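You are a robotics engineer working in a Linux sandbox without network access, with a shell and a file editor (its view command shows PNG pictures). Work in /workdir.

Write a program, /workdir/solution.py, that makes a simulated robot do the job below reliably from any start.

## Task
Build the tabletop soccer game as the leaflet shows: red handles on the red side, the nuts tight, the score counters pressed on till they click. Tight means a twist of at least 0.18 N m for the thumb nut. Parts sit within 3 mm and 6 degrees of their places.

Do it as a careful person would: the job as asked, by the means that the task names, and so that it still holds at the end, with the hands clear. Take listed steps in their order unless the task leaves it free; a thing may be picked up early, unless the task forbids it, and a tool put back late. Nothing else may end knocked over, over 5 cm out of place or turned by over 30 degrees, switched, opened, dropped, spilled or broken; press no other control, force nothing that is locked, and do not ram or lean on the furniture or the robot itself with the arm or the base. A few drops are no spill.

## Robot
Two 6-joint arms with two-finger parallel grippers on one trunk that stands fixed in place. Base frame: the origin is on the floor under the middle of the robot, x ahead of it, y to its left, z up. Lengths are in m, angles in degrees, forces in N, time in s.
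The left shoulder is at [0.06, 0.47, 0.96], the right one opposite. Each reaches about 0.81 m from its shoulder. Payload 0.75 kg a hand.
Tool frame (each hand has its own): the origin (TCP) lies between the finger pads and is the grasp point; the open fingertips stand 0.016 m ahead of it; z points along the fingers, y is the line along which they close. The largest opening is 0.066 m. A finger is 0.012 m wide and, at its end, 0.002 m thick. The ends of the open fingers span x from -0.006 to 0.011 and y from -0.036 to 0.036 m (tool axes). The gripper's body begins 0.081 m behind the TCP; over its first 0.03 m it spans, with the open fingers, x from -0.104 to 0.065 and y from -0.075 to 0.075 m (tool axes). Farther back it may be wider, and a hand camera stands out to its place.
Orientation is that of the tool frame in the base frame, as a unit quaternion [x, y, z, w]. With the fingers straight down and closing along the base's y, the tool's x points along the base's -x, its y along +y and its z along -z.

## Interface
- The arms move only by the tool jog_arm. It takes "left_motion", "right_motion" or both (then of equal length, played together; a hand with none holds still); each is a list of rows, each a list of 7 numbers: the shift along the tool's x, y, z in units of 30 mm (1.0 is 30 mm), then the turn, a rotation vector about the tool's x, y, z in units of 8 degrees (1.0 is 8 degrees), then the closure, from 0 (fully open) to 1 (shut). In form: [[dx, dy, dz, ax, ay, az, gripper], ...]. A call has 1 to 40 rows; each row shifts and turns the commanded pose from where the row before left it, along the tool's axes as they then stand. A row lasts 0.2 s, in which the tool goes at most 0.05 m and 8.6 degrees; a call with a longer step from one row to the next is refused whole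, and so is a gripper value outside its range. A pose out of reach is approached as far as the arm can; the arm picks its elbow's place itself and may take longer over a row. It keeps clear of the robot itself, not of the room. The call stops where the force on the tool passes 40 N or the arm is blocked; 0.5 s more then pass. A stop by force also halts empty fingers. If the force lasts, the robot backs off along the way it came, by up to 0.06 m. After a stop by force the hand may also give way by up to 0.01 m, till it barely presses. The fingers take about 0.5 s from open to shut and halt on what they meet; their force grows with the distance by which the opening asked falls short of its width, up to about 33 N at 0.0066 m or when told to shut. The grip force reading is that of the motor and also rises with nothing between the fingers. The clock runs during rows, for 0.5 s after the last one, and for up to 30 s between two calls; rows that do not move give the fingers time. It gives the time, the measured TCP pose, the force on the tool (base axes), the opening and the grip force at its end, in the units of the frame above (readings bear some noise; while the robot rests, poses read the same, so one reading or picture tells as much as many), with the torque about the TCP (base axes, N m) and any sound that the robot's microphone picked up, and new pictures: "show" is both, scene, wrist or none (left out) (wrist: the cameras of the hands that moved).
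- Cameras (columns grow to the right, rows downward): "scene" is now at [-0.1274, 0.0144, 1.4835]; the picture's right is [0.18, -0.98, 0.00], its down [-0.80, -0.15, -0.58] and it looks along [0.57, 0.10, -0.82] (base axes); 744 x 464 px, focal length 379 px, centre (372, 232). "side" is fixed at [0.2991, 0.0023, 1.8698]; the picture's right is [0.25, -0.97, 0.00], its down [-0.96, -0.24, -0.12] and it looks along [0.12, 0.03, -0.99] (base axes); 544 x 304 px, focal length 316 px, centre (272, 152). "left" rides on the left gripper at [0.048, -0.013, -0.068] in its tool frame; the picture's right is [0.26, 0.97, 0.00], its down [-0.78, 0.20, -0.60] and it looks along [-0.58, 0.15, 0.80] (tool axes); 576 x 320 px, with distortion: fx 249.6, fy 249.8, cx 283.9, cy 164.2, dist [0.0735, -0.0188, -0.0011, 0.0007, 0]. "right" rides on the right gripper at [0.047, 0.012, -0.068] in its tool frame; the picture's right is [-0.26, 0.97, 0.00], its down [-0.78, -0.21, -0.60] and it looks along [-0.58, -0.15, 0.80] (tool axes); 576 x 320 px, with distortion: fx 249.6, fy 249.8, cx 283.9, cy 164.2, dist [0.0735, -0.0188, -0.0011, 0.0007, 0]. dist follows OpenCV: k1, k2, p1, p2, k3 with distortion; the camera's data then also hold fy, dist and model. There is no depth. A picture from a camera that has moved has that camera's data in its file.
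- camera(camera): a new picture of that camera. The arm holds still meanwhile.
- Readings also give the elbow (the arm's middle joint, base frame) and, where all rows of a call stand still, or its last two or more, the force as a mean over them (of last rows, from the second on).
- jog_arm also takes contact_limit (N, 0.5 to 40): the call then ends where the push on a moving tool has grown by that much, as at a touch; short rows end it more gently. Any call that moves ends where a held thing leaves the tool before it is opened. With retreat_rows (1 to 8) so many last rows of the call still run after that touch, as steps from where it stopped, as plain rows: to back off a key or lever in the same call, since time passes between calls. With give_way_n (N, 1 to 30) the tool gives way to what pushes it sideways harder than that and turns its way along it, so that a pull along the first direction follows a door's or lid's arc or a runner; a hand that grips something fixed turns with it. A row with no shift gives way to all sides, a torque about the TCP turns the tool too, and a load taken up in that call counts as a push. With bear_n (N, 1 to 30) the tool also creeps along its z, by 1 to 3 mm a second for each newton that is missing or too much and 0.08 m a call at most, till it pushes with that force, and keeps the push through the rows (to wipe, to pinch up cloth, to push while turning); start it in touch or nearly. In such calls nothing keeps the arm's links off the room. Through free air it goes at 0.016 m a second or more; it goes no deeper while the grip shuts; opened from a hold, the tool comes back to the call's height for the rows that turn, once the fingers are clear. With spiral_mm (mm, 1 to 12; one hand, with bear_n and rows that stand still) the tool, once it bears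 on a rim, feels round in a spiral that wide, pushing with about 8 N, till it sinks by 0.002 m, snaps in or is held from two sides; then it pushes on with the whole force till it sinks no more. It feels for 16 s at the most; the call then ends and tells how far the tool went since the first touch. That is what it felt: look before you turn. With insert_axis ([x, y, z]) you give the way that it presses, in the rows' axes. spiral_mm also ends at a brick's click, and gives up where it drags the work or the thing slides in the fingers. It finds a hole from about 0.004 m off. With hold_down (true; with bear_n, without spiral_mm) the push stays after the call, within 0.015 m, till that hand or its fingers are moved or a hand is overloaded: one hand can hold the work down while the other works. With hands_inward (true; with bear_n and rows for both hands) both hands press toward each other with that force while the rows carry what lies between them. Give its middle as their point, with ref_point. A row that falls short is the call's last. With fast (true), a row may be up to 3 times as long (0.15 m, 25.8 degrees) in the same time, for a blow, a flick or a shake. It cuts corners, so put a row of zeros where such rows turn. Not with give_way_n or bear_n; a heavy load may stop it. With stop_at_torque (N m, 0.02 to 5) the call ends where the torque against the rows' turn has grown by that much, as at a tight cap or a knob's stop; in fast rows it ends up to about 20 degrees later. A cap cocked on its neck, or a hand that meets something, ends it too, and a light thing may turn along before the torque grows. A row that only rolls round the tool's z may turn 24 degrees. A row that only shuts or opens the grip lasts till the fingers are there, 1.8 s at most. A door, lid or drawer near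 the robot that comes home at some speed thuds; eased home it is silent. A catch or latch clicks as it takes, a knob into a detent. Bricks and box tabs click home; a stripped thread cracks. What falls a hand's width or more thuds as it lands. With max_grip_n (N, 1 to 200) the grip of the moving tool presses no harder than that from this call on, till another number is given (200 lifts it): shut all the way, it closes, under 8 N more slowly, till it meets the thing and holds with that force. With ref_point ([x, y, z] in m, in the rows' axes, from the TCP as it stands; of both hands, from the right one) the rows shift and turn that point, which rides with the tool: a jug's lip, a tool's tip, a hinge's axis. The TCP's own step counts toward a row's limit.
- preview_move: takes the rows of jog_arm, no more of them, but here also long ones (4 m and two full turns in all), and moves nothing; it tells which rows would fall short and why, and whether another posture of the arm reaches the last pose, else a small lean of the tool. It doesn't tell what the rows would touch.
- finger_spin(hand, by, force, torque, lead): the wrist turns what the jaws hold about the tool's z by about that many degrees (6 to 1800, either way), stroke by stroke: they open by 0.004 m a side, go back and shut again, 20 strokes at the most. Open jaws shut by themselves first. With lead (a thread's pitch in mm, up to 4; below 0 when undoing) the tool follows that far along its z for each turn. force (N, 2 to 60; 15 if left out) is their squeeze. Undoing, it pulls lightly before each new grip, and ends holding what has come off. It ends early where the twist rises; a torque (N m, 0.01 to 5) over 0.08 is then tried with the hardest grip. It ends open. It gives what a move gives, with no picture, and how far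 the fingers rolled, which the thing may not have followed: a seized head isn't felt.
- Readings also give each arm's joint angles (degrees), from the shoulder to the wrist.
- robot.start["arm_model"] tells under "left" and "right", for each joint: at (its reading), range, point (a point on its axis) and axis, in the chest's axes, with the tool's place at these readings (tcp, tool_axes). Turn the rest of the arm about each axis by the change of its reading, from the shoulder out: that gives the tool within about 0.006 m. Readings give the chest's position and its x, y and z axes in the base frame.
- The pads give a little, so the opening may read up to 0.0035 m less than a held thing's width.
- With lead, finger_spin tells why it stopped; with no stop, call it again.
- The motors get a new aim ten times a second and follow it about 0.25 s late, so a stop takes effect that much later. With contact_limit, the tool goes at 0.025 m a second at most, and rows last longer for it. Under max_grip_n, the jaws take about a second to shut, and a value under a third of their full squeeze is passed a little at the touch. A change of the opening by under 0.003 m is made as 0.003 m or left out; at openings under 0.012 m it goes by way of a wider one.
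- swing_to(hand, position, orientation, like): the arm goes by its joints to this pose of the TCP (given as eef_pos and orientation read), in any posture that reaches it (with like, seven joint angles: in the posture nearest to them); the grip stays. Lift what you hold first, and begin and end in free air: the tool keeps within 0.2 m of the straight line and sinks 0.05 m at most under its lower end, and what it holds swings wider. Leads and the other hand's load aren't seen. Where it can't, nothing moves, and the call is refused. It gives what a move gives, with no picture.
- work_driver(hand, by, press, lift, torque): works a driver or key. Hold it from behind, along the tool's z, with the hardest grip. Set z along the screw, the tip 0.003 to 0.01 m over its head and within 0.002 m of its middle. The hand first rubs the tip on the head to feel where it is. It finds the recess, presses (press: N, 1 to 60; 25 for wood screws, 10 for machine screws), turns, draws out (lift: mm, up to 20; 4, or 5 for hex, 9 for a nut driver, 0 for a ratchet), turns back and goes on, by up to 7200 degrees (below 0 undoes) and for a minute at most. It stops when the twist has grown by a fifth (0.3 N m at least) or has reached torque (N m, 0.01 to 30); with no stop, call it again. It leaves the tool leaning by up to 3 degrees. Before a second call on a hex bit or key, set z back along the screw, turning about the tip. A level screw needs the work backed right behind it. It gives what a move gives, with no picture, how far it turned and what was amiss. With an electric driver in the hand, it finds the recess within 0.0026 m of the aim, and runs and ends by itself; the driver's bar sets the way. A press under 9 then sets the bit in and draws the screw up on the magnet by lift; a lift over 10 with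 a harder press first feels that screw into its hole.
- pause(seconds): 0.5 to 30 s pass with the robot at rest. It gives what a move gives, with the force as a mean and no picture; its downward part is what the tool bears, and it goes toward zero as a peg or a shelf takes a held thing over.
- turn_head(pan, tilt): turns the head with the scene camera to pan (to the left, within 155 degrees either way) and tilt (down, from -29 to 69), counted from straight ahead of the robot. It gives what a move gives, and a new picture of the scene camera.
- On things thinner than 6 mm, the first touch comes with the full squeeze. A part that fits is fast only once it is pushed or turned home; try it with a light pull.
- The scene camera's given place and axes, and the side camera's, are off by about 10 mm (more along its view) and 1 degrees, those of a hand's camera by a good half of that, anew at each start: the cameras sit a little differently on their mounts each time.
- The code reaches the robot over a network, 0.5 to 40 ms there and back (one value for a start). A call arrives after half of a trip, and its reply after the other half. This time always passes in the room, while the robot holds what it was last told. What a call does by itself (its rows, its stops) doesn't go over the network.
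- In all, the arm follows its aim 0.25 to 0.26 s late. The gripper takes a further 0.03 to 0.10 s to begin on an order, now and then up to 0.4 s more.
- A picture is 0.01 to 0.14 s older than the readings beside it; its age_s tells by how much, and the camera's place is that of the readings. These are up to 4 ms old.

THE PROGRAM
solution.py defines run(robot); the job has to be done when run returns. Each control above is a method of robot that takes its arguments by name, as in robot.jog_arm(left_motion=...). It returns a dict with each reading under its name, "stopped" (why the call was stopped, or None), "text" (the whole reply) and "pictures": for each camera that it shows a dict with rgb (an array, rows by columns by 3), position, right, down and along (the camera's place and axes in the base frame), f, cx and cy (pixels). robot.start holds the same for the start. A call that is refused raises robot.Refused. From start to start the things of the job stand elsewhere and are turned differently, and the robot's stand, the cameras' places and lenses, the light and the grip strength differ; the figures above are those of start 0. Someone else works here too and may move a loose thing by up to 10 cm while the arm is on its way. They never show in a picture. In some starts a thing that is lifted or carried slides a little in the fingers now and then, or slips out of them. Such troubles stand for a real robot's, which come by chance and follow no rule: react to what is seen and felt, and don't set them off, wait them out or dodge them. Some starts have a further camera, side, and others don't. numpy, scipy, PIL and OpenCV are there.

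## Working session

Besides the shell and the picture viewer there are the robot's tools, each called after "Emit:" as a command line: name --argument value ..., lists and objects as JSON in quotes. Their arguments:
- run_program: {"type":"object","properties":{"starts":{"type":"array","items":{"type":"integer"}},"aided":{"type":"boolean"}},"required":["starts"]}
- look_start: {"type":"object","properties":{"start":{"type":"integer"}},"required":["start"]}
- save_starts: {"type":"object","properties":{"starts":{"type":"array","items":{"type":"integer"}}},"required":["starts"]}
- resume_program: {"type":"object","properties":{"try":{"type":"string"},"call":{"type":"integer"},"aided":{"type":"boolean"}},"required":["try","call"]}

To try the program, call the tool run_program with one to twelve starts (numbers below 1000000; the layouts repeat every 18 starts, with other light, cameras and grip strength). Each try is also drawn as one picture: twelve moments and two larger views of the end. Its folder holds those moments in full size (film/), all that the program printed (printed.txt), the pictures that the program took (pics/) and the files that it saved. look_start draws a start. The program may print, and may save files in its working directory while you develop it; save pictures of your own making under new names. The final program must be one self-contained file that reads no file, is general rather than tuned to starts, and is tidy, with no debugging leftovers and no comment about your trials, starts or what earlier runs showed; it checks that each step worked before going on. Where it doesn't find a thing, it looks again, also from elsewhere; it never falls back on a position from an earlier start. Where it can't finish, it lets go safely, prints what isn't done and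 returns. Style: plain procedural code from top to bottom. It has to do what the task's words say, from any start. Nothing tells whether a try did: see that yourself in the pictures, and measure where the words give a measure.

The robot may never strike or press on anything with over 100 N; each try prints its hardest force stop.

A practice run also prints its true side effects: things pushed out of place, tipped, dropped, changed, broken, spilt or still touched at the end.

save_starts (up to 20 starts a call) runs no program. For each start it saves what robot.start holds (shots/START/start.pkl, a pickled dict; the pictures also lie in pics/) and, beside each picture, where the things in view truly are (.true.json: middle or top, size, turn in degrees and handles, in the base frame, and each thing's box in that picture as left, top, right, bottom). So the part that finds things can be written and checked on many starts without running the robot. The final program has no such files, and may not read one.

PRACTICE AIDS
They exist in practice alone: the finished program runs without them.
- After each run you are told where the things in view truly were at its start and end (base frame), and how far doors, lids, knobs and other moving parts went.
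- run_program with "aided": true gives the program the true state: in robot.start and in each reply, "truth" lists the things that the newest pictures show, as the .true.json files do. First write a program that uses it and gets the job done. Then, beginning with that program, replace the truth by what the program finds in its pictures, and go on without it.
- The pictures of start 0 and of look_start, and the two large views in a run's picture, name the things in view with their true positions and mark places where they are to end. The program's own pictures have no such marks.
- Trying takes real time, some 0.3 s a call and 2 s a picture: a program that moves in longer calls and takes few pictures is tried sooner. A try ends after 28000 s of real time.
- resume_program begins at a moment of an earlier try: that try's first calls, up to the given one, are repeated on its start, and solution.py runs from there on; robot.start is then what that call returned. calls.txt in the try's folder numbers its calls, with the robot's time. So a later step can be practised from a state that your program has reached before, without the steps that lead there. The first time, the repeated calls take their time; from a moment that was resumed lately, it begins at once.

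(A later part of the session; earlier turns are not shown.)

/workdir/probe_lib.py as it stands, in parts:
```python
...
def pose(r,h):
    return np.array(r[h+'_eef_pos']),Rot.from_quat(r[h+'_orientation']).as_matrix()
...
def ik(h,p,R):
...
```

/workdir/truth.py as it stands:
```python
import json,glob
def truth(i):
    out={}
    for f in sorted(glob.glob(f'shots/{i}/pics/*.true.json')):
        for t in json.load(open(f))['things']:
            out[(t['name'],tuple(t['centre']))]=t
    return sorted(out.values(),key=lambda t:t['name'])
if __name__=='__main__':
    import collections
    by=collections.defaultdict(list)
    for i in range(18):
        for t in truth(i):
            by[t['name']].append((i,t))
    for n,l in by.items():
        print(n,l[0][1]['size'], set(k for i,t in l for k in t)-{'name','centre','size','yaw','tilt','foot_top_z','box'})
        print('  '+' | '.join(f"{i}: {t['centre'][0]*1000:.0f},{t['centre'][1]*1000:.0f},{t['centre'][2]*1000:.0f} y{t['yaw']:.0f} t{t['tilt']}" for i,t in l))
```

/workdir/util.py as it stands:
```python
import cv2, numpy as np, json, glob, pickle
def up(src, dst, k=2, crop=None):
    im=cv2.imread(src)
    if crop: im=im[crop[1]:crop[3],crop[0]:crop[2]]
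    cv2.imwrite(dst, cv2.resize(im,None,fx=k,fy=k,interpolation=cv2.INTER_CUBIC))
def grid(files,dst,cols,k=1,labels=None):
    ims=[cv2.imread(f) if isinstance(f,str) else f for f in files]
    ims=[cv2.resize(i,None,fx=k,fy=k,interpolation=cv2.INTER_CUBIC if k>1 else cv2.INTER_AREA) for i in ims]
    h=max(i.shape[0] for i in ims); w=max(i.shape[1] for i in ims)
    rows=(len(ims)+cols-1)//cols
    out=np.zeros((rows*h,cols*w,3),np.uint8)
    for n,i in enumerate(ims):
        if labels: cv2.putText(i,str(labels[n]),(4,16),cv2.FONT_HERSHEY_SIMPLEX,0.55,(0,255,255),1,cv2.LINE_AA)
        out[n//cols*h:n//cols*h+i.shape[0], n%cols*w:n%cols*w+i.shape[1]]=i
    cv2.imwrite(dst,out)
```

View /workdir/v/a.png

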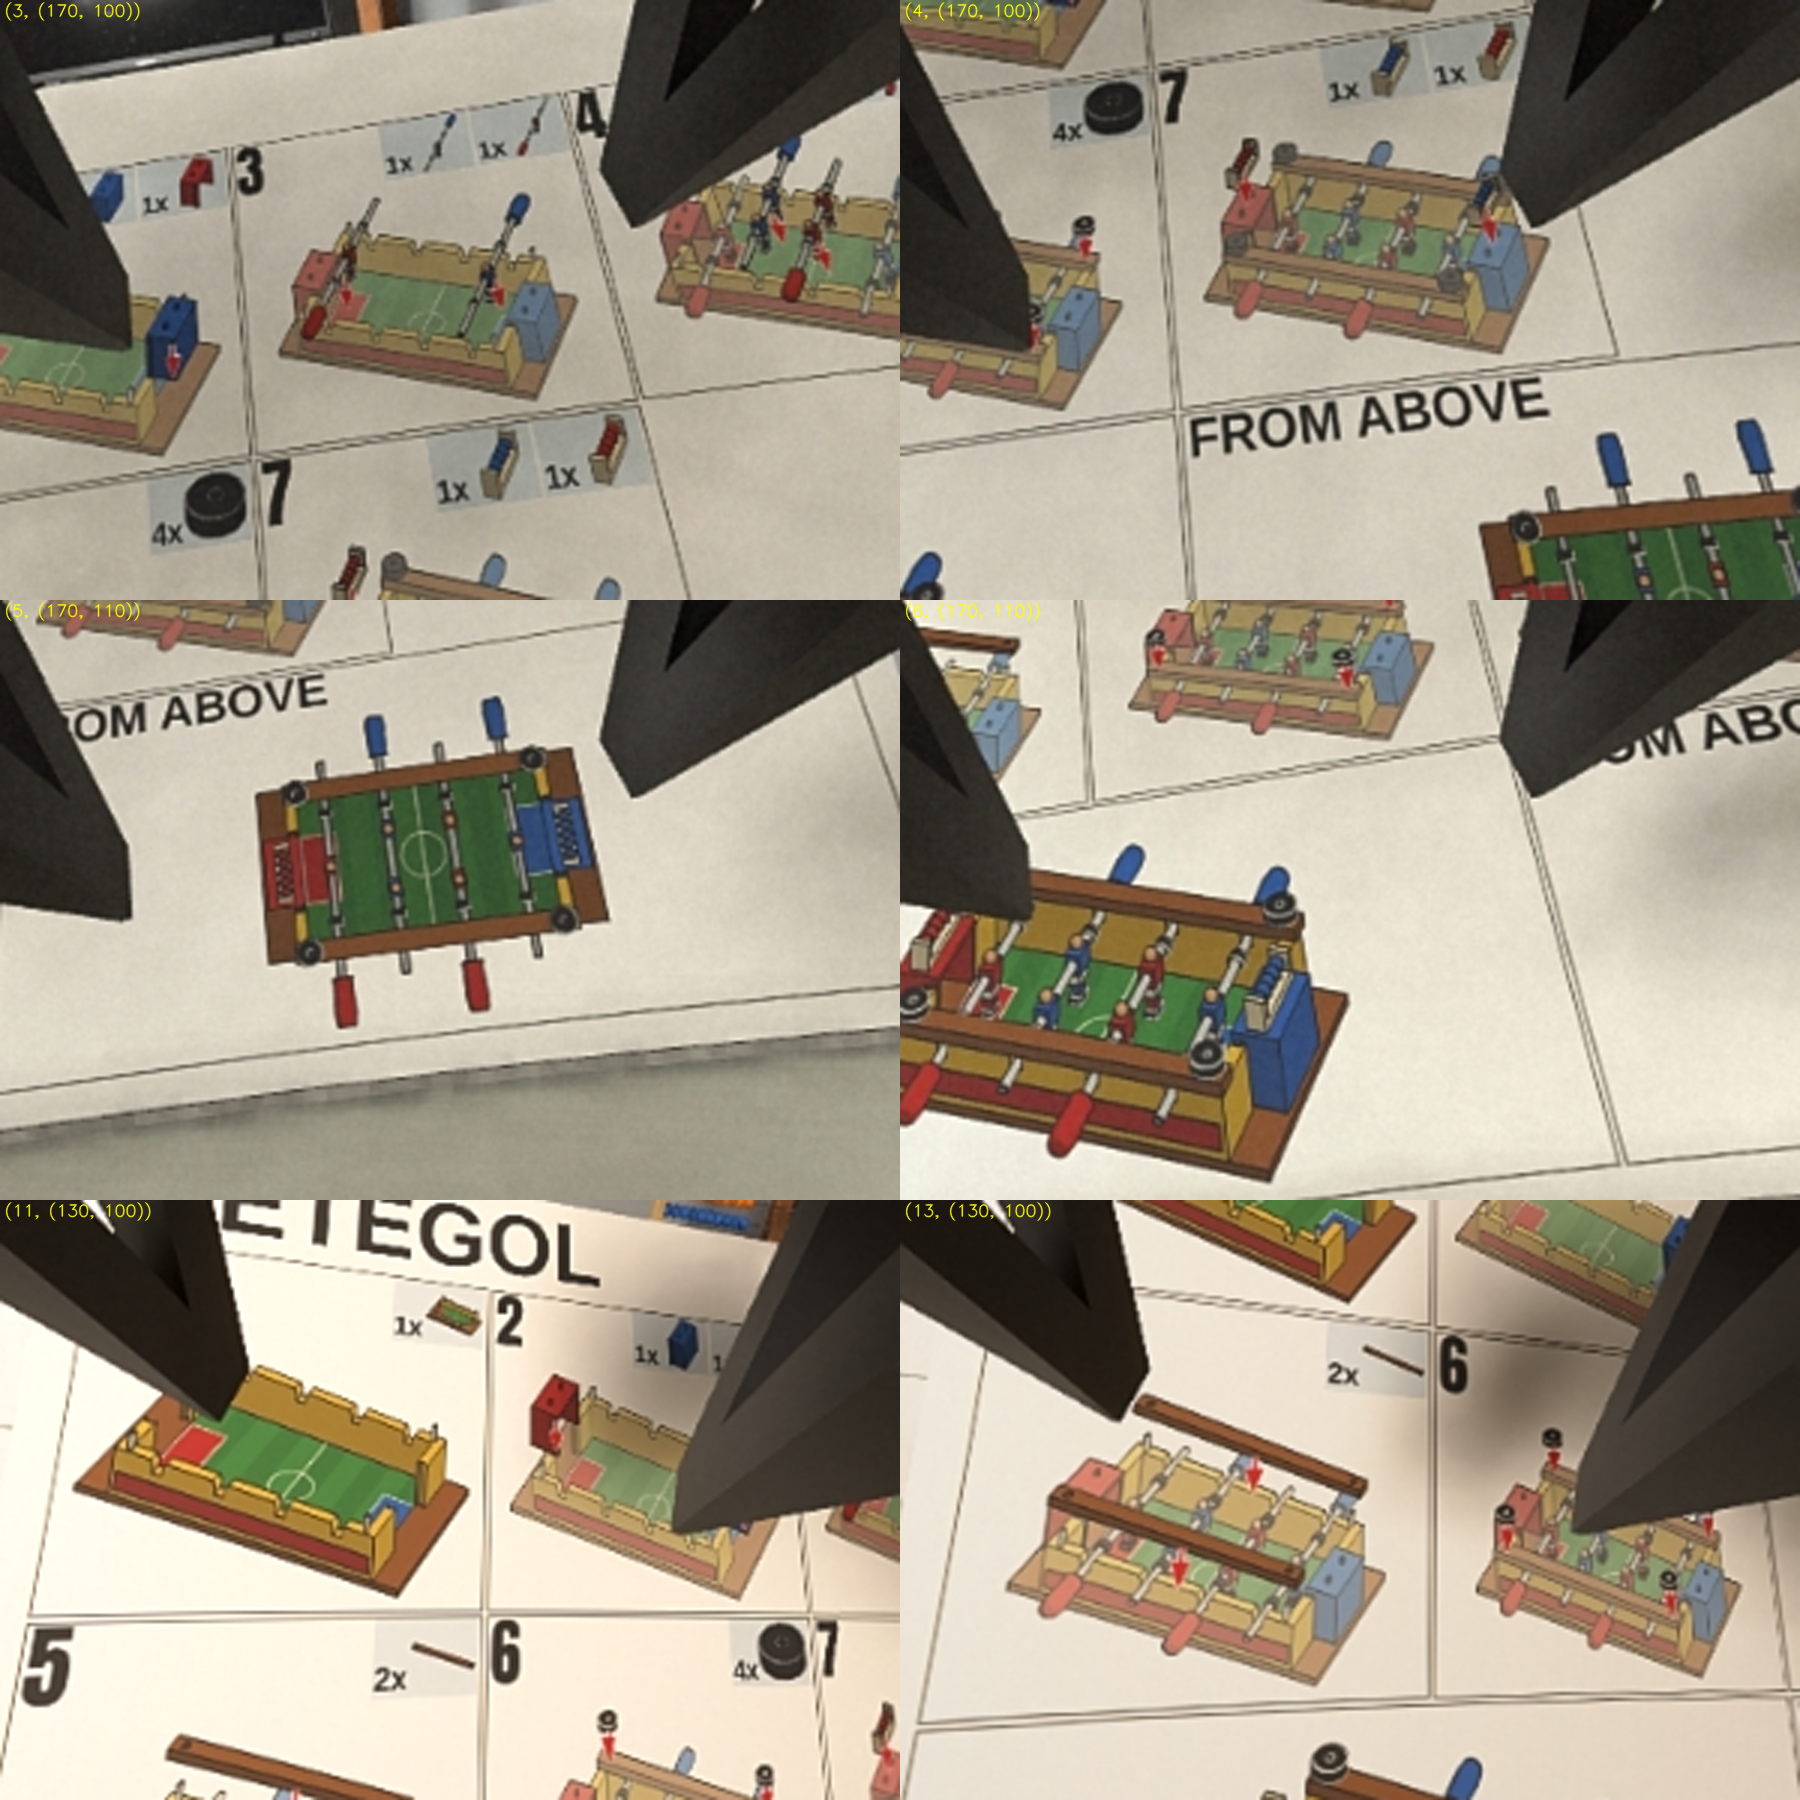

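```bash
cd /workdir
python3 -c "
from util import *
from probe_lib import *
np.set_printoptions(precision=2,suppress=True,linewidth=200)
for f in ['runs/004_start10','runs/005_start14']:
  L=pickle.load(open(f+'/log.pkl','rb'))
  prev={}
  for i,(tag,h,p,R,r) in enumerate(L):
    qc=ik(h,p,R); qm=ik(h,*pose(r,h)); jr=np.array(r[h+'_joint angles'])[[0,1,3,4,5,6]]
    if qm is None or 'short' in r['text']: prev[h]=jr; continue
    print(i,h[0],'q',np.round(qm).astype(int),'err',qm-qc,'dir',np.round(qm-prev.get(h,qm)).astype(int),'ik-read',np.abs(qm-jr).max().round(2))
    prev[h]=qm
"
```

```text
0 l q [ -8 -22 114   1  88  -8] err [-0.86  0.43 -0.19  1.1   0.15 -1.01] dir [0 0 0 0 0 0] ik-read 0.1
1 r q [ 33  -2 107  -2  56   4] err [-0.04  1.12 -0.4  -0.29  0.42  0.35] dir [0 0 0 0 0 0] ik-read 0.16
2 r q [ 45   8 102  -1  35   1] err [ 0.06 -0.72  0.39 -0.92  0.67  0.69] dir [ 12  10  -4   0 -21  -3] ik-read 0.17
3 r q [ 53  17 109 -55  17  66] err [-0.17 -0.63 -0.42 -0.55  0.66  0.19] dir [  8   8   7 -53 -18  65] ik-read 0.25
4 r q [ 34  22  96   9  33 -17] err [ 0.35 -0.54  0.28 -0.98  0.13  1.  ] dir [-19   6 -14  64  16 -84] ik-read 0.25
5 r q [ 19  29  96  59  43 -97] err [ 0.25 -0.76  0.37 -0.6  -0.28  0.5 ] dir [-15   6   1  49  10 -80] ik-read 0.15
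6 r q [  15   44   81   66   60 -113] err [ 0.09 -0.43  0.16 -0.1   0.06  0.14] dir [ -4  15 -16   7  17 -16] ik-read 0.15
7 r q [ 43  24 105   2  19  -3] err [-0.14  1.68 -0.03 -1.33  0.41  1.1 ] dir [ 28 -20  24 -64 -41 110] ik-read 0.26
8 r q [ 62  31 100 -78  32 106] err [-0.16 -0.37  0.52 -0.89  0.31  0.7 ] dir [ 19   7  -5 -80  14 109] ik-read 0.33
9 r q [ 74  38  88 -67  59 114] err [-0.25 -0.23  0.24 -0.51  0.35 -0.18] dir [ 12   7 -12  10  27   8] ik-read 0.19
11 r q [ 39   3 110 -15  52  47] err [ 0.12 -0.12 -0.57  0.4   0.2   0.04] dir [ -2 -27   9  40  48  -9] ik-read 0.16
12 r q [22 29 80  1 69 21] err [ 0.1  -1.84  0.2   0.76  0.01 -0.28] dir [-18  27 -30  16  17 -26] ik-read 0.14
13 r q [ 44  25 101 -48  58 113] err [-0.31 -1.92 -0.89  0.5   0.07 -0.67] dir [ 23  -5  21 -49 -10  92] ik-read 0.2
14 r q [ 36  13 130 -94  24 122] err [ 0.05 -0.22 -0.93  1.28 -0.38 -1.13] dir [ -8 -12  28 -46 -34   9] ik-read 0.15
18 r q [ 52  12 140 -94  31 139] err [-0.25 -1.9  -0.66  0.53  0.72 -1.21] dir [ 28   2   8  55  27 -13] ik-read 0.21
21 r q [ 51  22 124 -81  31 123] err [-0.38 -1.06 -0.09 -0.52  0.32  0.05] dir [ 17  10 -18  95  22 -51] ik-read 0.19
22 r q [ 31   9 146 -97  15 124] err [ 0.17  0.38 -1.    1.15  0.16 -1.34] dir [-20 -13  23 -16 -16   2] ik-read 0.1
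23 r q [31 42 73  0 64  1] err [-0.05 -0.86 -0.45 -0.25  0.54  0.26] dir [   0   33  -73   97   49 -123] ik-read 0.19
25 r q [ 18   9 134 -17  18  32] err [-0.21 -0.54  0.07  2.01 -0.76 -1.97] dir [-14 -19  18   1  16  13] ik-read 0.11
26 r q [11 -4 96  1 87 11] err [-0.68 -1.95  1.25  0.68 -0.59 -0.6 ] dir [ -7 -13 -38  17  69 -21] ik-read 0.19
27 l q [ 22  -3 106  -5  63  24] err [-0.63 -0.28  0.24  1.3   0.35 -0.88] dir [ 30  19  -8  -6 -25  32] ik-read 0.09
28 l q [  7  14 110  37  43 -77] err [-0.09 -0.32  0.62  1.33  0.19 -0.74] dir [ -14   16    4   42  -20 -100] ik-read 0.16
29 l q [ 43   4 136 -76  26 109] err [-0.02 -0.76 -0.25 -0.44 -0.56  0.59] dir [  35   -9   25 -113  -17  186] ik-read 0.16
30 l q [23 35 76  1 69 -8] err [-0.03 -0.26  0.54  0.97 -0.4  -0.39] dir [ -20   30  -60   77   43 -117] ik-read 0.11
31 l q [ -3  14 102   3  46  -4] err [-0.18  1.89 -0.21  1.79  0.22 -0.99] dir [-25 -21  26   2 -23   3] ik-read 0.1
32 l q [ 24  21  98  20  35 -35] err [-0.13 -0.54  0.47  1.19  0.7  -0.76] dir [ 27   8  -4  17 -12 -30] ik-read 0.14
33 l q [   6   36   89   61   57 -110] err [ 0.33 -0.2   0.51  0.43  0.26  0.14] dir [-17  14  -9  42  23 -75] ik-read 0.15
34 l q [ 38  10 100   6  41 -10] err [-0.36  1.16  0.56  1.05  0.   -0.79] dir [ 32 -26  11 -55 -16 100] ik-read 0.15
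35 l q [ -8 -21 115   1  88  -8] err [-0.9   0.96  0.6   1.41 -0.09 -1.08] dir [-46 -31  14  -5  46   2] ik-read 0.13
36 l q [ -8 -21 115   1  88  -8] err [-0.92  0.92  0.55  1.43 -0.11 -1.11] dir [0 0 0 0 0 0] ik-read 0.11
0 l q [ -8 -22 114   1  88  -8] err [-1.18  0.38  0.07  1.09  0.06 -1.1 ] dir [0 0 0 0 0 0] ik-read 0.15
1 r q [ 38   2  97 -10  48  18] err [ 0.18  0.71 -0.36  0.19  0.42  0.44] dir [0 0 0 0 0 0] ik-read 0.17
2 r q [29 43 48 -7 49 11] err [-0.01  0.02  0.06  0.54  0.55 -0.19] dir [ -9  41 -49   3   1  -6] ik-read 0.18
3 r q [ 35  60  15 -10  66  16] err [-0.2   1.88 -3.84  0.77  2.63 -0.67] dir [  6  17 -33  -3  17   4] ik-read 0.58
4 r q [ 37  53  46 -16  44  24] err [-0.2   2.66 -1.39  0.95  1.28 -0.79] dir [  2  -7  31  -5 -21   9] ik-read 0.25
5 r q [ 32  45  74 -21  23  29] err [ 0.13  2.05 -0.07  0.21  0.21  0.11] dir [ -5  -7  28  -5 -22   4] ik-read 0.53
6 r q [ 45  67  28 -22  49  34] err [-0.21  0.87 -1.87  0.49  1.32 -0.59] dir [ 13  21 -46  -1  26   6] ik-read 0.45
7 r q [ 38   2  97 -10  48  17] err [ 0.07  1.08 -0.52  0.16  0.26 -0.13] dir [ -7 -65  69  12  -1 -17] ik-read 0.16
8 r q [ 3 -4 97  1 87  3] err [-0.46 -0.55  0.65  0.81 -0.02 -0.61] dir [-35  -6   0  11  40 -14] ik-read 0.1
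9 l q [ 31  -5 104  -4  46   8] err [-0.27 -0.99  0.49  0.53  0.55 -0.01] dir [ 39  17 -10  -5 -42  16] ik-read 0.13
10 l q [28 36 60 -7 42 11] err [ 0.01 -0.44  0.27  0.77  0.06 -0.37] dir [ -3  41 -44  -3  -4   3] ik-read 0.1
11 l q [ 34  52  31 -11  57  17] err [-0.13 -0.69  0.98  0.28 -0.41  0.14] dir [  7  16 -29  -4  14   6] ik-read 0.6
12 l q [ 29  38  74 -12  29  18] err [ 0.17  2.02 -0.37  0.72  0.17 -0.01] dir [ -5 -14  43  -1 -28   0] ik-read 0.18
13 l q [ 36  47  54 -16  39  25] err [-0.13 -0.23  0.15  0.36  0.07 -0.08] dir [  7   9 -20  -4  11   7] ik-read 0.32
14 l q [ 34  45  75 -24  22  33] err [ 0.08  1.97 -0.46  1.01  0.23 -0.75] dir [ -2  -2  21  -8 -17   8] ik-read 0.14
```

```bash
cd /workdir; cat > geo.py <<'E'
import numpy as np, cv2
from scipy.spatial import ConvexHull
from scipy.spatial.transform import Rotation as Rot
def pose(p=(0,0,0),R=None):
    T=np.eye(4); T[:3,3]=p
    if R is not None: T[:3,:3]=R
    return T
def rot(axis,deg):
    if isinstance(axis,str): axis=np.eye(3)['xyz'.index(axis)]
    return cv2.Rodrigues(np.asarray(axis,float)/np.linalg.norm(axis)*np.radians(deg))[0]
def inv(T): return pose(-T[:3,:3].T@T[:3,3],T[:3,:3].T)
def app(T,p): return np.asarray(p)@T[:3,:3].T+T[:3,3]
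def twist(x): return pose(x[:3],cv2.Rodrigues(np.asarray(x[3:6],float))[0])
def block(x0,x1,y0,y1,z0,z1): return np.array([[x,y,z] for x in (x0,x1) for y in (y0,y1) for z in (z0,z1)],float)
def prism(poly,axis,a,b):
    return np.array([np.insert(np.array(p,float),axis,t) for p in poly for t in (a,b)])
def lathe(profile,axis=2,at=(0,0,0),n=16):
    a=np.arange(n)*2*np.pi/n
    return np.array([np.insert([r*np.cos(t),r*np.sin(t)],axis,h) for h,r in profile for t in a])+at
def make_model(pieces,step=2.0):
    planes=[];first=[];labels=[];E=[];verts=[]
    for k,(lab,v) in enumerate(pieces):
        v=np.asarray(v,float)/1000
        hull=ConvexHull(v)
        eq,face=np.unique(np.round(hull.equations,7)+0.0,axis=0,return_inverse=True); face=face.ravel()
        first.append(len(planes)); planes+=list(eq); labels.append(lab); verts.append(v[hull.vertices])
        for s,nb in enumerate(hull.neighbors):
            for j,t in enumerate(nb):
                n1,n2=eq[face[s],:3],eq[face[t],:3]
                if t>s and n1@n2<0.9999:
                    a,b=v[np.delete(hull.simplices[s],j)]
                    L=np.linalg.norm(b-a)
                    if L<0.0005: continue
                    n=max(1,int(round(L*1000/step)))
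                    for u in (np.arange(n)+.5)/n: E.append(np.r_[a+(b-a)*u,(b-a)/L,n1,n2,k])
    E=np.array(E)
    return dict(planes=np.array(planes),first=np.array(first),labels=np.array(labels),verts=verts,p=E[:,:3],t=E[:,3:6],n1=E[:,6:9],n2=E[:,9:12],piece=E[:,12].astype(int))
def cast(m,o,d):
    P=m['planes'].astype(np.float32)
    den=P[:,:3]@d.T.astype(np.float32); den[np.abs(den)<1e-9]=1e-9
    t=(-(P[:,:3]@o+P[:,3]).astype(np.float32))[:,None]/den
    tin=np.where(den<0,t,-np.inf)
    a=np.maximum.reduceat(tin,m['first']); b=np.minimum.reduceat(np.where(den>0,t,np.inf),m['first'])
    a=np.where((a<=b)&(a>0),a,np.inf)
    k=a.argmin(0); depth=a.min(0)
    owner=np.searchsorted(m['first'],np.arange(len(P)),'right')-1
    f=np.where(owner[:,None]==k,tin,-np.inf).argmax(0)
    return depth,np.where(np.isfinite(depth),k,-1),P[f,:3]
_maps={}
def view_of(pic):
    K=np.array([[pic['f'],0,pic['cx']],[0,pic.get('fy',pic['f']),pic['cy']],[0,0,1.]])
    im=pic['rgb']
    if 'dist' in pic:
        mx,my=cv2.initUndistortRectifyMap(K,np.array(pic['dist']),None,K,im.shape[1::-1],cv2.CV_32F)
        im=cv2.remap(im,mx,my,cv2.INTER_CUBIC)
        ok=(mx>1)&(my>1)&(mx<im.shape[1]-2)&(my<im.shape[0]-2)
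    else: ok=np.ones(im.shape[:2],bool)
    u,_,vt=np.linalg.svd(np.c_[pic['right'],pic['down'],pic['along']])
    return dict(K=K,rgb=im,ok=ok,T=pose(pic['position'],u@vt),f=im.astype(np.float32))
def proj(K,p): return p[...,:2]/p[...,2:]*K[[0,1],[0,1]]+K[:2,2]
def rays(K,uv):
    uv=np.asarray(uv,float)
    return np.concatenate([(uv-K[:2,2])/K[[0,1],[0,1]],np.ones(uv.shape[:-1]+(1,))],-1)
def edges(m,C,K,shape,most=700):
    """C: model in camera."""
    o=inv(C)[:3,3]
    v=m['p']-o
    f1=(m['n1']*v).sum(1)<0; f2=(m['n2']*v).sum(1)<0
    sharp=(m['n1']*m['n2']).sum(1)<0.8
    pc=app(C,m['p'])
    i=np.flatnonzero(((f1!=f2)|(f1&sharp))&(pc[:,2]>0.02))
    uv=proj(K,pc[i])
    k=(uv[:,0]>3)&(uv[:,1]>3)&(uv[:,0]<shape[1]-4)&(uv[:,1]<shape[0]-4)
    i=i[k]
    if len(i)>most*2: i=i[np.linspace(0,len(i)-1,most*2).astype(int)]
    if not len(i): return i,np.zeros((0,2)),np.zeros((0,2)),None,None
    uv=proj(K,pc[i])
    t=proj(K,pc[i]+m['t'][i]@C[:3,:3].T*1e-4)-uv
    n=np.c_[-t[:,1],t[:,0]]/(np.linalg.norm(t,axis=1)[:,None]+1e-12)
    da,ka,na=cast(m,o,rays(K,uv-.25*n)@C[:3,:3]); db,kb,nb=cast(m,o,rays(K,uv+.25*n)@C[:3,:3])
    z=pc[i,2]
    la=np.where(ka<0,'',m['labels'][ka]); lb=np.where(kb<0,'',m['labels'][kb])
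    with np.errstate(invalid='ignore'):
        k=(np.abs(np.minimum(da,db)-z)<0.001+0.006*z)&((la!=lb)|((na*nb).sum(1)<0.8))
    return i[k],uv[k],n[k],la[k],lb[k]
def sample(im,uv):
    uv=uv.astype(np.float32)
    return cv2.remap(im,uv[...,0],uv[...,1],cv2.INTER_LINEAR,borderMode=cv2.BORDER_REPLICATE)
def find_edges(v,uv,n,R):
    s=np.arange(-R-1,R+1.01,.5)
    t=np.c_[n[:,1],-n[:,0]]
    P=sum(sample(v['f'],uv[:,None]+s[None,:,None]*n[:,None]+a*t[:,None]) for a in (-1,0,1))/3
    g=np.linalg.norm(P[:,4:]-P[:,:-4],axis=2); s=s[2:-2]
    peak=np.zeros_like(g,bool); peak[:,1:-1]=(g[:,1:-1]>=g[:,:-2])&(g[:,1:-1]>g[:,2:])
    sc=np.where(peak&(g>10),np.sqrt(g)*np.exp(-.5*(s/R*1.5)**2),0)
    j=sc.argmax(1).clip(1,len(s)-2); r=np.arange(len(j))
    a,b,c=g[r,j-1],g[r,j],g[r,j+1]
    off=s[j]+.25*(a-c)/np.minimum(a-2*b+c,-1e-6)
    return off,np.where(sc.max(1)>0,np.minimum(b/30,1),0)
def draw(v,items,k=3,flip=True,crop=None):
    im=cv2.resize(v['rgb'][:,:,::-1],None,fx=k,fy=k,interpolation=cv2.INTER_CUBIC)
    for m,C in items:
        i,uv,n,_,_=edges(m,C,v['K'],v['rgb'].shape,5000)
        for p in (uv+.5)*k-.5: cv2.circle(im,tuple(int(x*16) for x in p),12,(255,0,255),-1,cv2.LINE_AA,4)
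    if flip: im=im[::-1,::-1].copy()
    if crop: im=im[crop[1]*k:crop[3]*k,crop[0]*k:crop[2]*k].copy()
    return im
E
cat > zoom.py <<'E'
import sys
from util import *
from geo import *
def zoom(v,crop,k):
    im=v['rgb'][::-1,::-1,::-1][crop[1]:crop[3],crop[0]:crop[2]]
    im=cv2.resize(im,None,fx=k,fy=k,interpolation=cv2.INTER_CUBIC)
    for x in range(crop[0],crop[2]):
        if x%20==0: cv2.line(im,(int((x-crop[0]+.5)*k),0),(int((x-crop[0]+.5)*k),8),(0,255,255)); cv2.putText(im,str(x),(int((x-crop[0])*k)-10,20),0,.4,(0,255,255))
    for y in range(crop[1],crop[3]):
        if y%20==0: cv2.line(im,(0,int((y-crop[1]+.5)*k)),(8,int((y-crop[1]+.5)*k)),(0,255,255)); cv2.putText(im,str(y),(10,int((y-crop[1])*k)+5),0,.4,(0,255,255))
    return im
def load(run):
    L=pickle.load(open(glob.glob(f'runs/{run:03d}_*/log.pkl')[0],'rb'))
    return L,lambda i:view_of(L[i][4]['pictures'][L[i][1]])
E
python3 -c "
from zoom import *
L,V=load(4)
grid([zoom(V(2),(150,160,470,320),5),zoom(V(7),(130,100,450,320),5)],'v/a.png',1)
"
```

```text
(no output)
```

View /workdir/v/a.png

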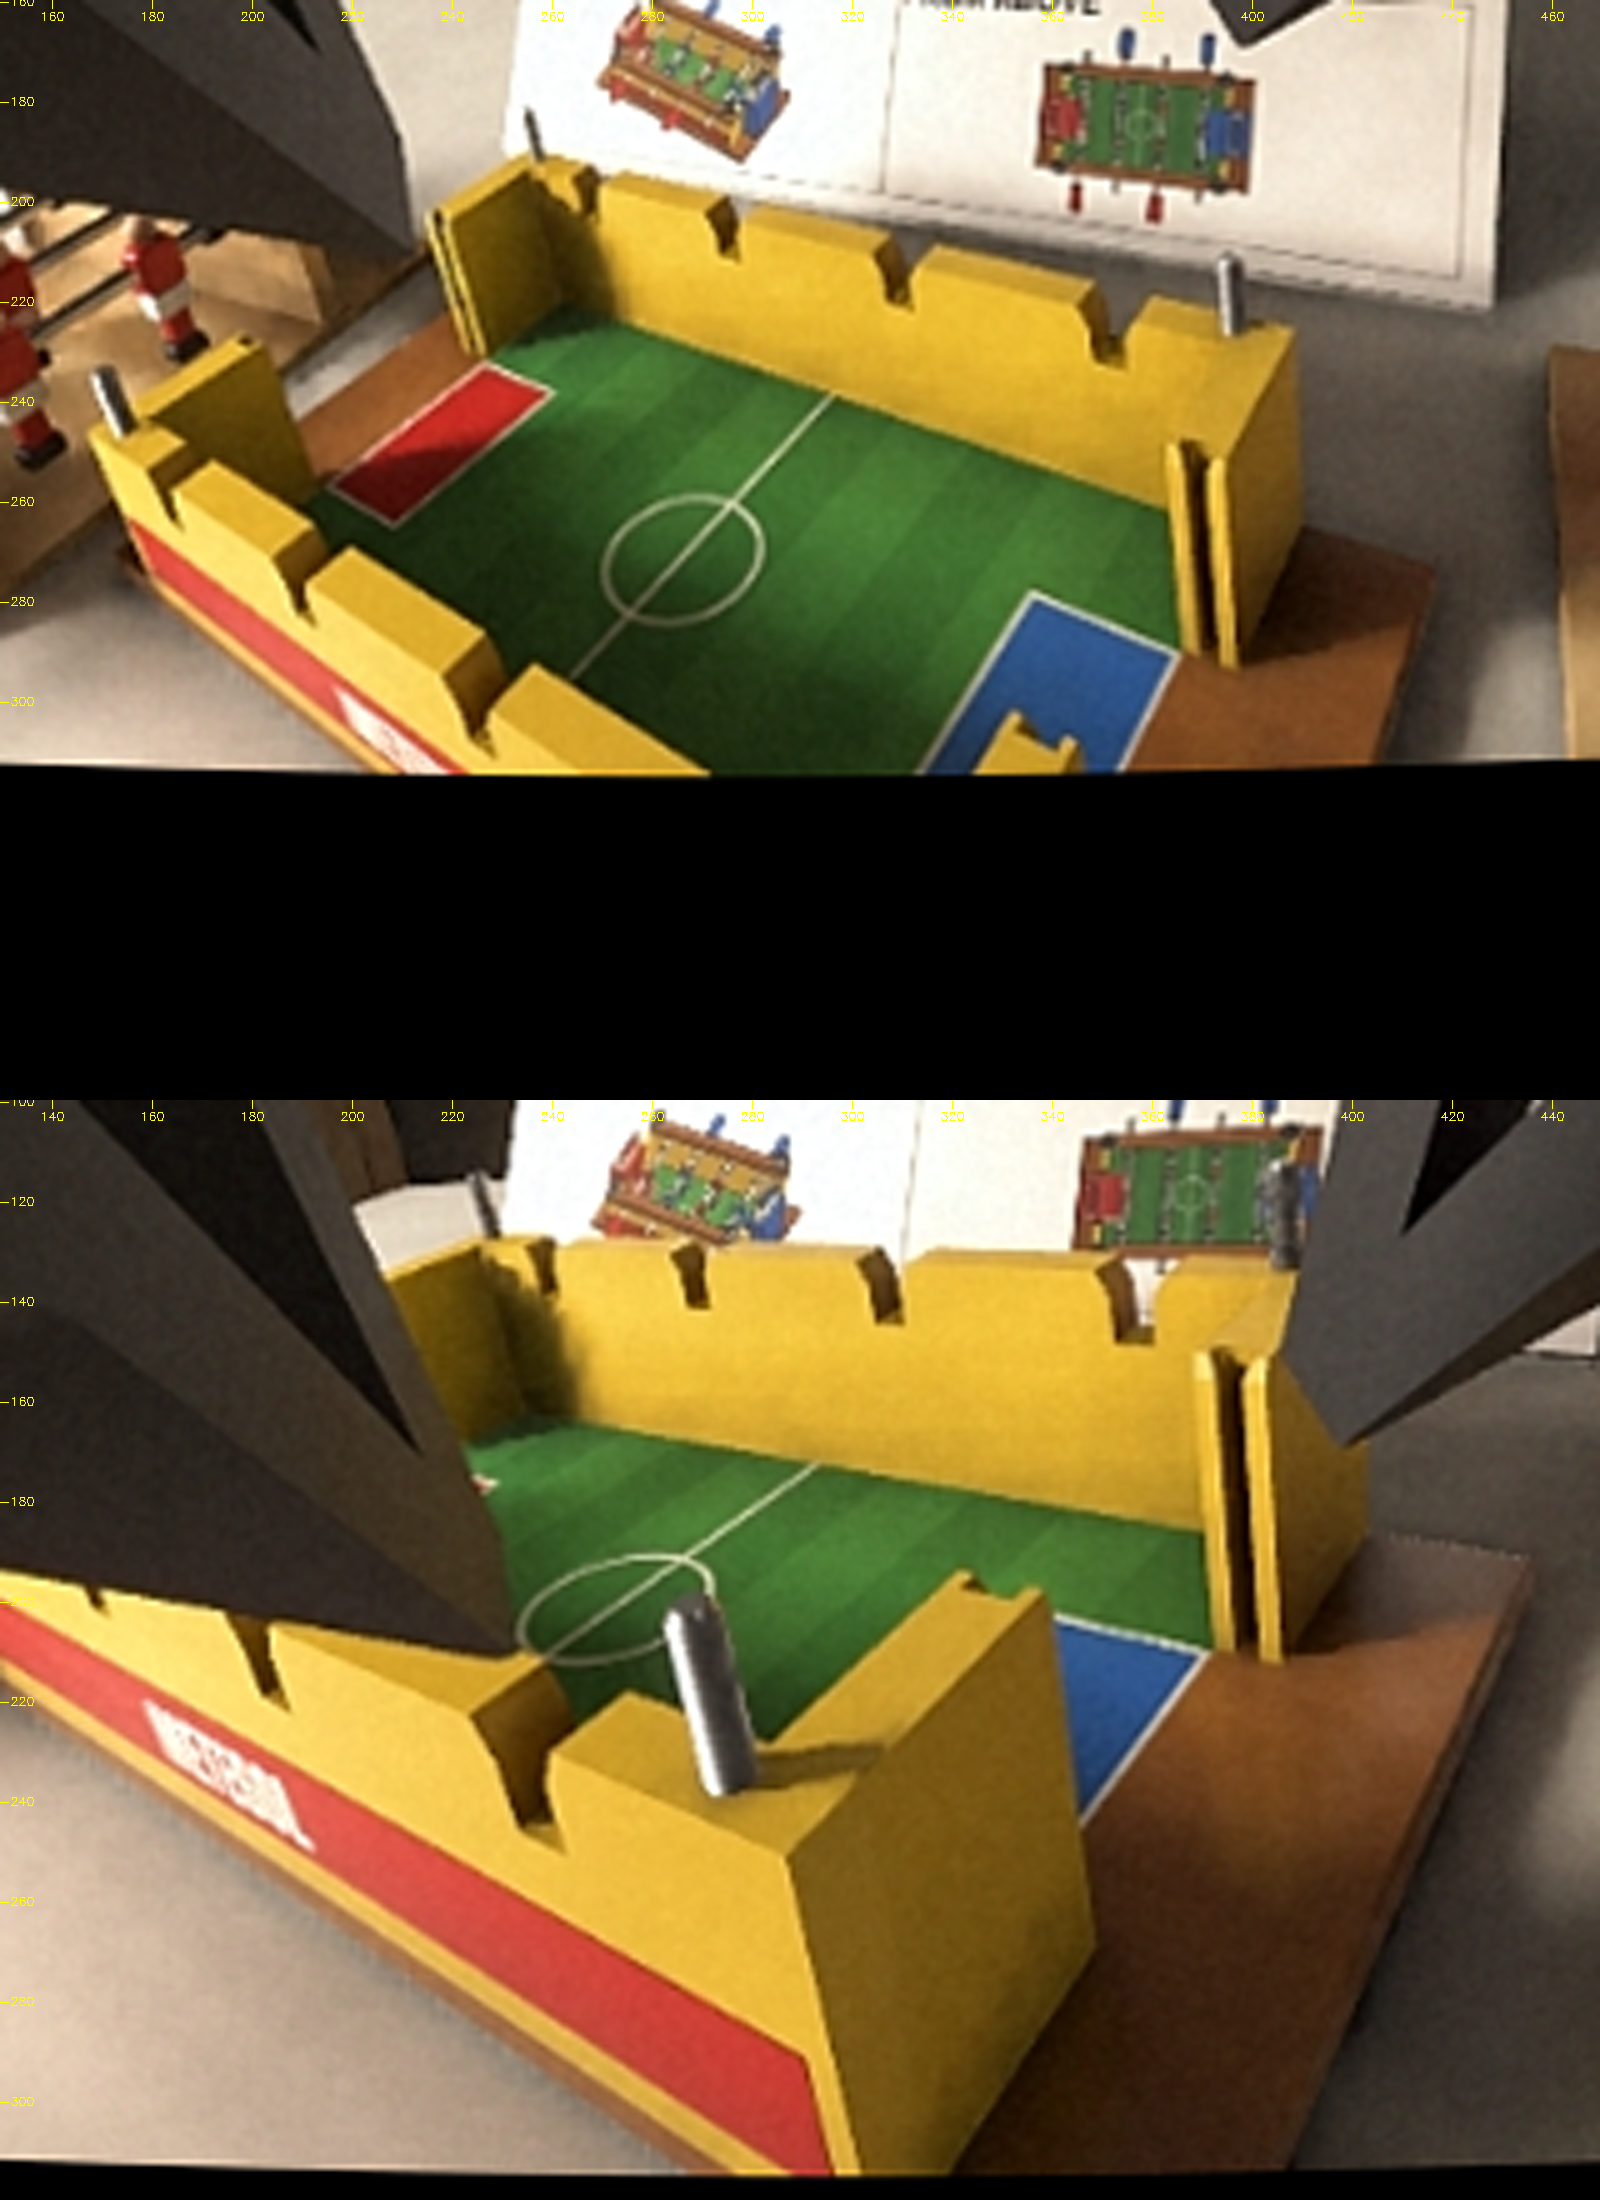

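```bash
cd /workdir; cat > b1.py <<'E'
from zoom import *
from scipy.optimize import least_squares
L,V=load(4)
names=dict(tb=8,H=68,xo=137,xi=125,yo=82,yi=68,yg=36,xs=127,ys=75,xa=100,ya=35,s1=31,s2=93,sw=3.5,sb=56,st=3.5,rc=20,zs=45,xst=133)
pts=[(2,1230,257,'xs,ys,89'),(2,1232,331,'xs,ys,H'),(2,530,110,'-xs,ys,89'),(2,538,158,'-xs,ys,H'),(2,103,370,'-xs,-ys,89'),(2,122,430,'-xs,-ys,H'),(2,1297,330,'xo,yo,H'),(2,88,430,'-xo,-yo,H'),(2,1435,572,'167,87,tb'),(2,833,396,'0,yi,tb'),(2,733,503,'0,rc,tb'),(2,635,615,'0,-rc,tb'),(2,1032,590,'xa,ya,tb'),(2,1180,655,'xi,ya,tb'),(2,555,392,'-xa,ya,tb'),(2,486,362,'-xi,ya,tb'),(2,328,486,'-xi,-ya,tb'),(2,393,527,'-xa,-ya,tb'),(2,1239,666,'xo,yg,tb'),(2,1184,655,'xi,yg,tb'),(2,1093,358,'s2-sw,yi,sb'),(2,888,301,'s1-sw,yi,sb'),(2,717,254,'-s1-sw,yi,sb'),(2,577,212,'-s2-sw,yi,sb'),
(7,688,1607,'xs,-ys,89'),(7,730,1782,'xs,-ys,H'),(7,1287,1266,'xs,ys,H'),(7,1280,1163,'xs,ys,89'),(7,477,1175,'-xs,ys,89'),(7,491,1236,'-xs,ys,H'),(7,788,1860,'xo,-yo,H'),(7,1368,1533,'xo,yo,tb'),(7,1530,1560,'167,87,tb'),(7,818,1466,'0,yi,tb'),(7,1210,1653,'xi,ya,tb'),(7,1285,1663,'xo,yg,tb'),(7,1213,1652,'xi,yg,tb'),(7,1096,1942,'xo,-yg,tb'),(7,521,1833,'s2-sw,-yo,sb'),(7,566,1855,'s2+sw,-yo,sb'),(7,470,1717,'s2-sw-st,-yo,H'),(7,1118,1340,'s2-sw,yi,sb'),(7,1153,1343,'s2+sw,yi,sb'),(7,874,1322,'s1-sw,yi,sb'),(7,808,2058,'xst,-yo,zs')]
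B=pose([.543,.033,.74],rot('z',-99))
vs={i:V(i) for i in (2,7)}; off={2:(150,160),7:(130,100-220)}
def f(x):
    P=dict(zip(names,x[12:])); out=[]
    for i,X,Y,e in pts:
        v=vs[i]; C=twist(x[:6] if i==2 else x[6:12])@inv(v['T'])@B
        uv=np.array([575-(off[i][0]+X/5-.5),319-(off[i][1]+Y/5-.5)])
        out+=list(proj(v['K'],app(C,np.array(eval(e,{},P))/1000))-uv)
    return np.r_[out]
x=least_squares(f,np.r_[np.zeros(12),list(names.values())],x_scale=np.r_[np.ones(12)*1e-3,np.ones(len(names))]).x
print(dict(zip(names,np.round(x[12:],1).tolist())),np.abs(f(x)).max(),f(x).std())
print(x[:3]*1000,np.degrees(x[3:6]),x[6:9]*1000,np.degrees(x[9:12]))
E
python3 b1.py
```

```text
{'tb': 9.7, 'H': 68.4, 'xo': 137.2, 'xi': 125.0, 'yo': 87.8, 'yi': 74.6, 'yg': 35.9, 'xs': 124.7, 'ys': 81.9, 'xa': 87.7, 'ya': 34.6, 's1': 32.5, 's2': 95.8, 'sw': 4.3, 'sb': 53.2, 'st': 3.4, 'rc': 22.0, 'zs': 40.8, 'xst': 133.4} 1.3782140306010149 0.4321959795011307
[-17.04022475  -0.60703546   5.56617493] [ 0.42801413  1.43906725 -3.28970694] [-14.02149851   1.26431139   4.22629442] [ 0.81221482  1.62917436 -3.41160451]
```

```bash
cd /workdir; python3 - <<'E'
s=open('geo.py').read()
s=s.replace("E.append(np.r_[a+(b-a)*u,(b-a)/L,n1,n2,k])","E.append(np.r_[a+(b-a)*u,(b-a)/L,n1,n2,k,np.delete(hull.simplices[s],j)+base,u])")
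s=s.replace("    planes=[];first=[];labels=[];E=[];verts=[]\n","    planes=[];first=[];labels=[];E=[];verts=[];base=0\n")
s=s.replace("    E=np.array(E)\n","        base+=len(v)\n    E=np.array(E)\n")
s=s.replace("piece=E[:,12].astype(int))","piece=E[:,12].astype(int),ab=E[:,13:15].astype(int),u=E[:,15])")
open('geo.py','w').write(s)
E
cat > shapefit.py <<'E'
from zoom import *
from scipy import ndimage
def finger_mask(v):
    f=cv2.GaussianBlur(v['f'],(0,0),1)
    sat=(f.max(2)-f.min(2))
    d=((f.max(2)<110)&(sat<18))|~v['ok']
    d=cv2.morphologyEx(d.astype(np.uint8),cv2.MORPH_OPEN,np.ones((9,9)))
    return cv2.dilate(d,np.ones((7,7)))>0
def shape_fit(build,P,free,views,Cs,ranges,prior=None,verbose=True,sig=3.0):
    """views: list of view dicts (with 'hide'), Cs: model-in-camera."""
    P=dict(P); P0=dict(P); Cs=[c.copy() for c in Cs]; nf=len(free); N=nf+6*len(views)
    allv=lambda P:np.vstack([np.asarray(v,float) for l,v in build(**P)])/1000
    for R,usefree in ranges:
        m=make_model(build(**P)); V0=allv(P)
        dV=[(allv({**P,k:P[k]+.01})-V0)/.01 for k in free]
        rowsJ=[];rowsr=[];rowsw=[];cnt=[]
        for vi,(v,C) in enumerate(zip(views,Cs)):
            i,uv,n,la,lb=edges(m,C,v['K'],v['rgb'].shape,900)
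            k=~v['hide'][uv[:,1].round().astype(int),uv[:,0].round().astype(int)]
            i,uv,n=i[k],uv[k],n[k]
            off,w=find_edges(v,uv,n,R)
            pc=app(C,m['p'][i]); f=v['K'][0,0]
            g=np.c_[n*f/pc[:,2:],-(n*pc[:,:2]).sum(1)*f/pc[:,2]**2]
            J=np.zeros((len(i),N))
            J[:,nf+6*vi:nf+6*vi+6]=np.c_[g,np.cross(pc,g)]/1000
            if usefree:
                for a,d in enumerate(dV):
                    u=m['u'][i,None]; dp=d[m['ab'][i,0]]*(1-u)+d[m['ab'][i,1]]*u
                    J[:,a]=((dp@C[:3,:3].T)*g).sum(1)
            rowsJ.append(J);rowsr.append(off);rowsw.append(w);cnt.append(len(i))
        J=np.vstack(rowsJ);r=np.concatenate(rowsr);w0=np.concatenate(rowsw)
        x=np.zeros(N); lam=np.r_[np.ones(nf)/sig**2,np.tile([1e-3]*3+[1e-4]*3,len(views))]
        b0=np.r_[[P0[k]-P[k] for k in free],np.zeros(N-nf)] if usefree else np.zeros(N)
        for c in (R,R*.6,R*.35,R*.25):
            w=w0/(1+((r-J@x)/max(c,.4))**2)**2
            H=J.T@(J*w[:,None])+np.diag(lam)
            x=np.linalg.solve(H,J.T@(w*r)+lam*b0)
        for a,k in enumerate(free): P[k]+=x[a]
        Cs=[twist(x[nf+6*vi:nf+6*vi+6]/1000)@C for vi,C in enumerate(Cs)]
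    if verbose:
        res=np.abs(r-J@x); e=np.cumsum([0]+cnt)
        print('inliers',[f'{((res<.7)&(w0>0))[a:b].mean():.2f}/{b-a}' for a,b in zip(e,e[1:])])
        sd=np.sqrt(np.diag(np.linalg.inv(H)))
        print(', '.join(f'{k}={P[k]:.2f}({sd[a]*.5:.2f})' for a,k in enumerate(free)))
    return P,Cs
E
cat > b2.py <<'E'
from shapefit import *
def box(tb,H,xo,xi,yo,yi,yg,xs,ys,xa,ya,s1,s2,sw,sb,st,sc,rc,zs,zs0,xst,lw,xb,zt,rs,g0,g1,gy):
    o=[('brown',block(-xb,xb,-yo+.01,yo-.01,0,tb)),('green',block(-xi,xi,-yi,yi,tb-1,tb+.05))]
    o.append(('line',block(-lw/2,lw/2,-yi,yi,tb,tb+.1)))
    for s,c in ((1,'blue'),(-1,'red')):
        o.append(('line',block(s*xa,s*xi,-ya,ya,tb,tb+.1)))
        o.append((c,block(s*(xa+lw),s*(xi-lw),-ya+lw,ya-lw,tb,tb+.15)))
        o.append(('yellow',block(-xo,xo,s*yi,s*yo,tb,sb)))
        o.append((c,block(-xst,xst,s*yi+s,s*(yo+.1),zs0,zs)))
        e=[-xo,-s2,-s1,s1,s2,xo]
        for k in range(5):
            a,b=e[k]+sw*(k>0),e[k+1]-sw*(k<4)
            o.append(('yellow',prism([(a,sb-1),(a,H-sc),(a+st*(k>0),H),(b-st*(k<4),H),(b,H-sc),(b,sb-1)],1,s*yi,s*yo)))
        for t in (1,-1):
            o.append(('yellow',block(s*xi,s*xo,t*gy,t*(yi+1),tb,H)))
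            o.append(('yellow',block(s*xi,s*g0,t*yg,t*(gy+1),tb,H)))
            o.append(('yellow',block(s*g1,s*xo,t*yg,t*(gy+1),tb,H)))
            o.append(('steel',lathe([(H-1,rs),(zt-1,rs),(zt,rs-1)],at=(s*xs,t*ys,0),n=12)))
    return o
P=dict(tb=9,H=68,xo=137,xi=125,yo=87,yi=75,yg=36,xs=125,ys=81,xa=88,ya=35,s1=32,s2=96,sw=4,sb=53,st=3.5,sc=5,rc=22,zs=41,zs0=13,xst=133,lw=1.5,xb=167,zt=89,rs=3,g0=128,g1=134,gy=41)
if __name__=='__main__':
    L,V=load(4)
    B=pose([.543,.033,.74],rot('z',-99))
    ids=[2,3,4,5,6,7,8,9]
    vs=[V(i) for i in ids]
    for v in vs: v['hide']=finger_mask(v)
    D=twist(np.r_[-.0155,0,.005,np.radians([.6,1.5,-3.35])])
    Cs=[D@inv(v['T'])@B for v in vs]
    _,Cs=shape_fit(box,P,[],vs,Cs,[(12,0),(10,0),(8,0),(6,0),(4,0),(3,0)])
    free=[k for k in P if k not in ('xb','rc','zt')]
    P,Cs=shape_fit(box,P,free,vs,Cs,[(4,1),(3,1),(3,1),(2,1),(2,1),(2,1)])
    for v,C in zip(vs,Cs):
        D=C@inv(B)@v['T']; print(np.round(D[:3,3]*1000,1),np.round(np.degrees(cv2.Rodrigues(D[:3,:3])[0].ravel()),2))
    m=make_model(box(**P))
    grid([draw(vs[k],[(m,Cs[k])],3,crop=(100,100,420,320)) for k in (2,3,5,7)],'v/a.png',2)
    pickle.dump((P,ids,Cs),open('box4.pkl','wb'))
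E
time python3 b2.py
```

```text
inliers ['0.77/907', '0.78/772', '0.76/622', '0.77/721', '0.42/671', '0.49/684', '0.25/589', '0.19/564']

inliers ['0.86/856', '0.85/733', '0.87/551', '0.80/682', '0.44/632', '0.75/655', '0.44/615', '0.22/537']
tb=8.32(0.11), H=67.31(0.09), xo=137.47(0.07), xi=125.37(0.07), yo=88.07(0.07), yi=75.93(0.06), yg=36.74(0.06), xs=125.60(0.10), ys=81.43(0.09), xa=88.90(0.08), ya=35.61(0.08), s1=31.89(0.09), s2=95.20(0.09), sw=4.72(0.09), sb=51.07(0.16), st=2.98(0.12), sc=6.00(0.46), zs=39.26(0.12), zs0=16.33(0.19), xst=133.57(0.20), lw=-0.02(0.06), rs=2.43(0.06), g0=128.82(0.12), g1=135.37(0.15), gy=41.36(0.17)
[-14.1   1.1   7.1] [ 0.71  1.05 -3.54]
[-14.8   2.8   7.8] [-0.36  1.02 -3.9 ]
[-11.2   2.4   6.2] [ 1.    1.32 -3.21]
[-8.8  2.3  7.4] [ 0.76  2.59 -1.82]
[-15.6   3.7   8.3] [ 0.37  1.78 -1.73]
[-13.3   2.1   5.5] [ 0.8   1.45 -3.44]
[-13.3  -5.8   6.1] [-3.34  1.55 -4.29]
[ 4.9 -4.4 -0.6] [ 0.04 -1.83 -4.49]
real	0m7.013s
user	0m10.662s
sys	0m0.963s
```

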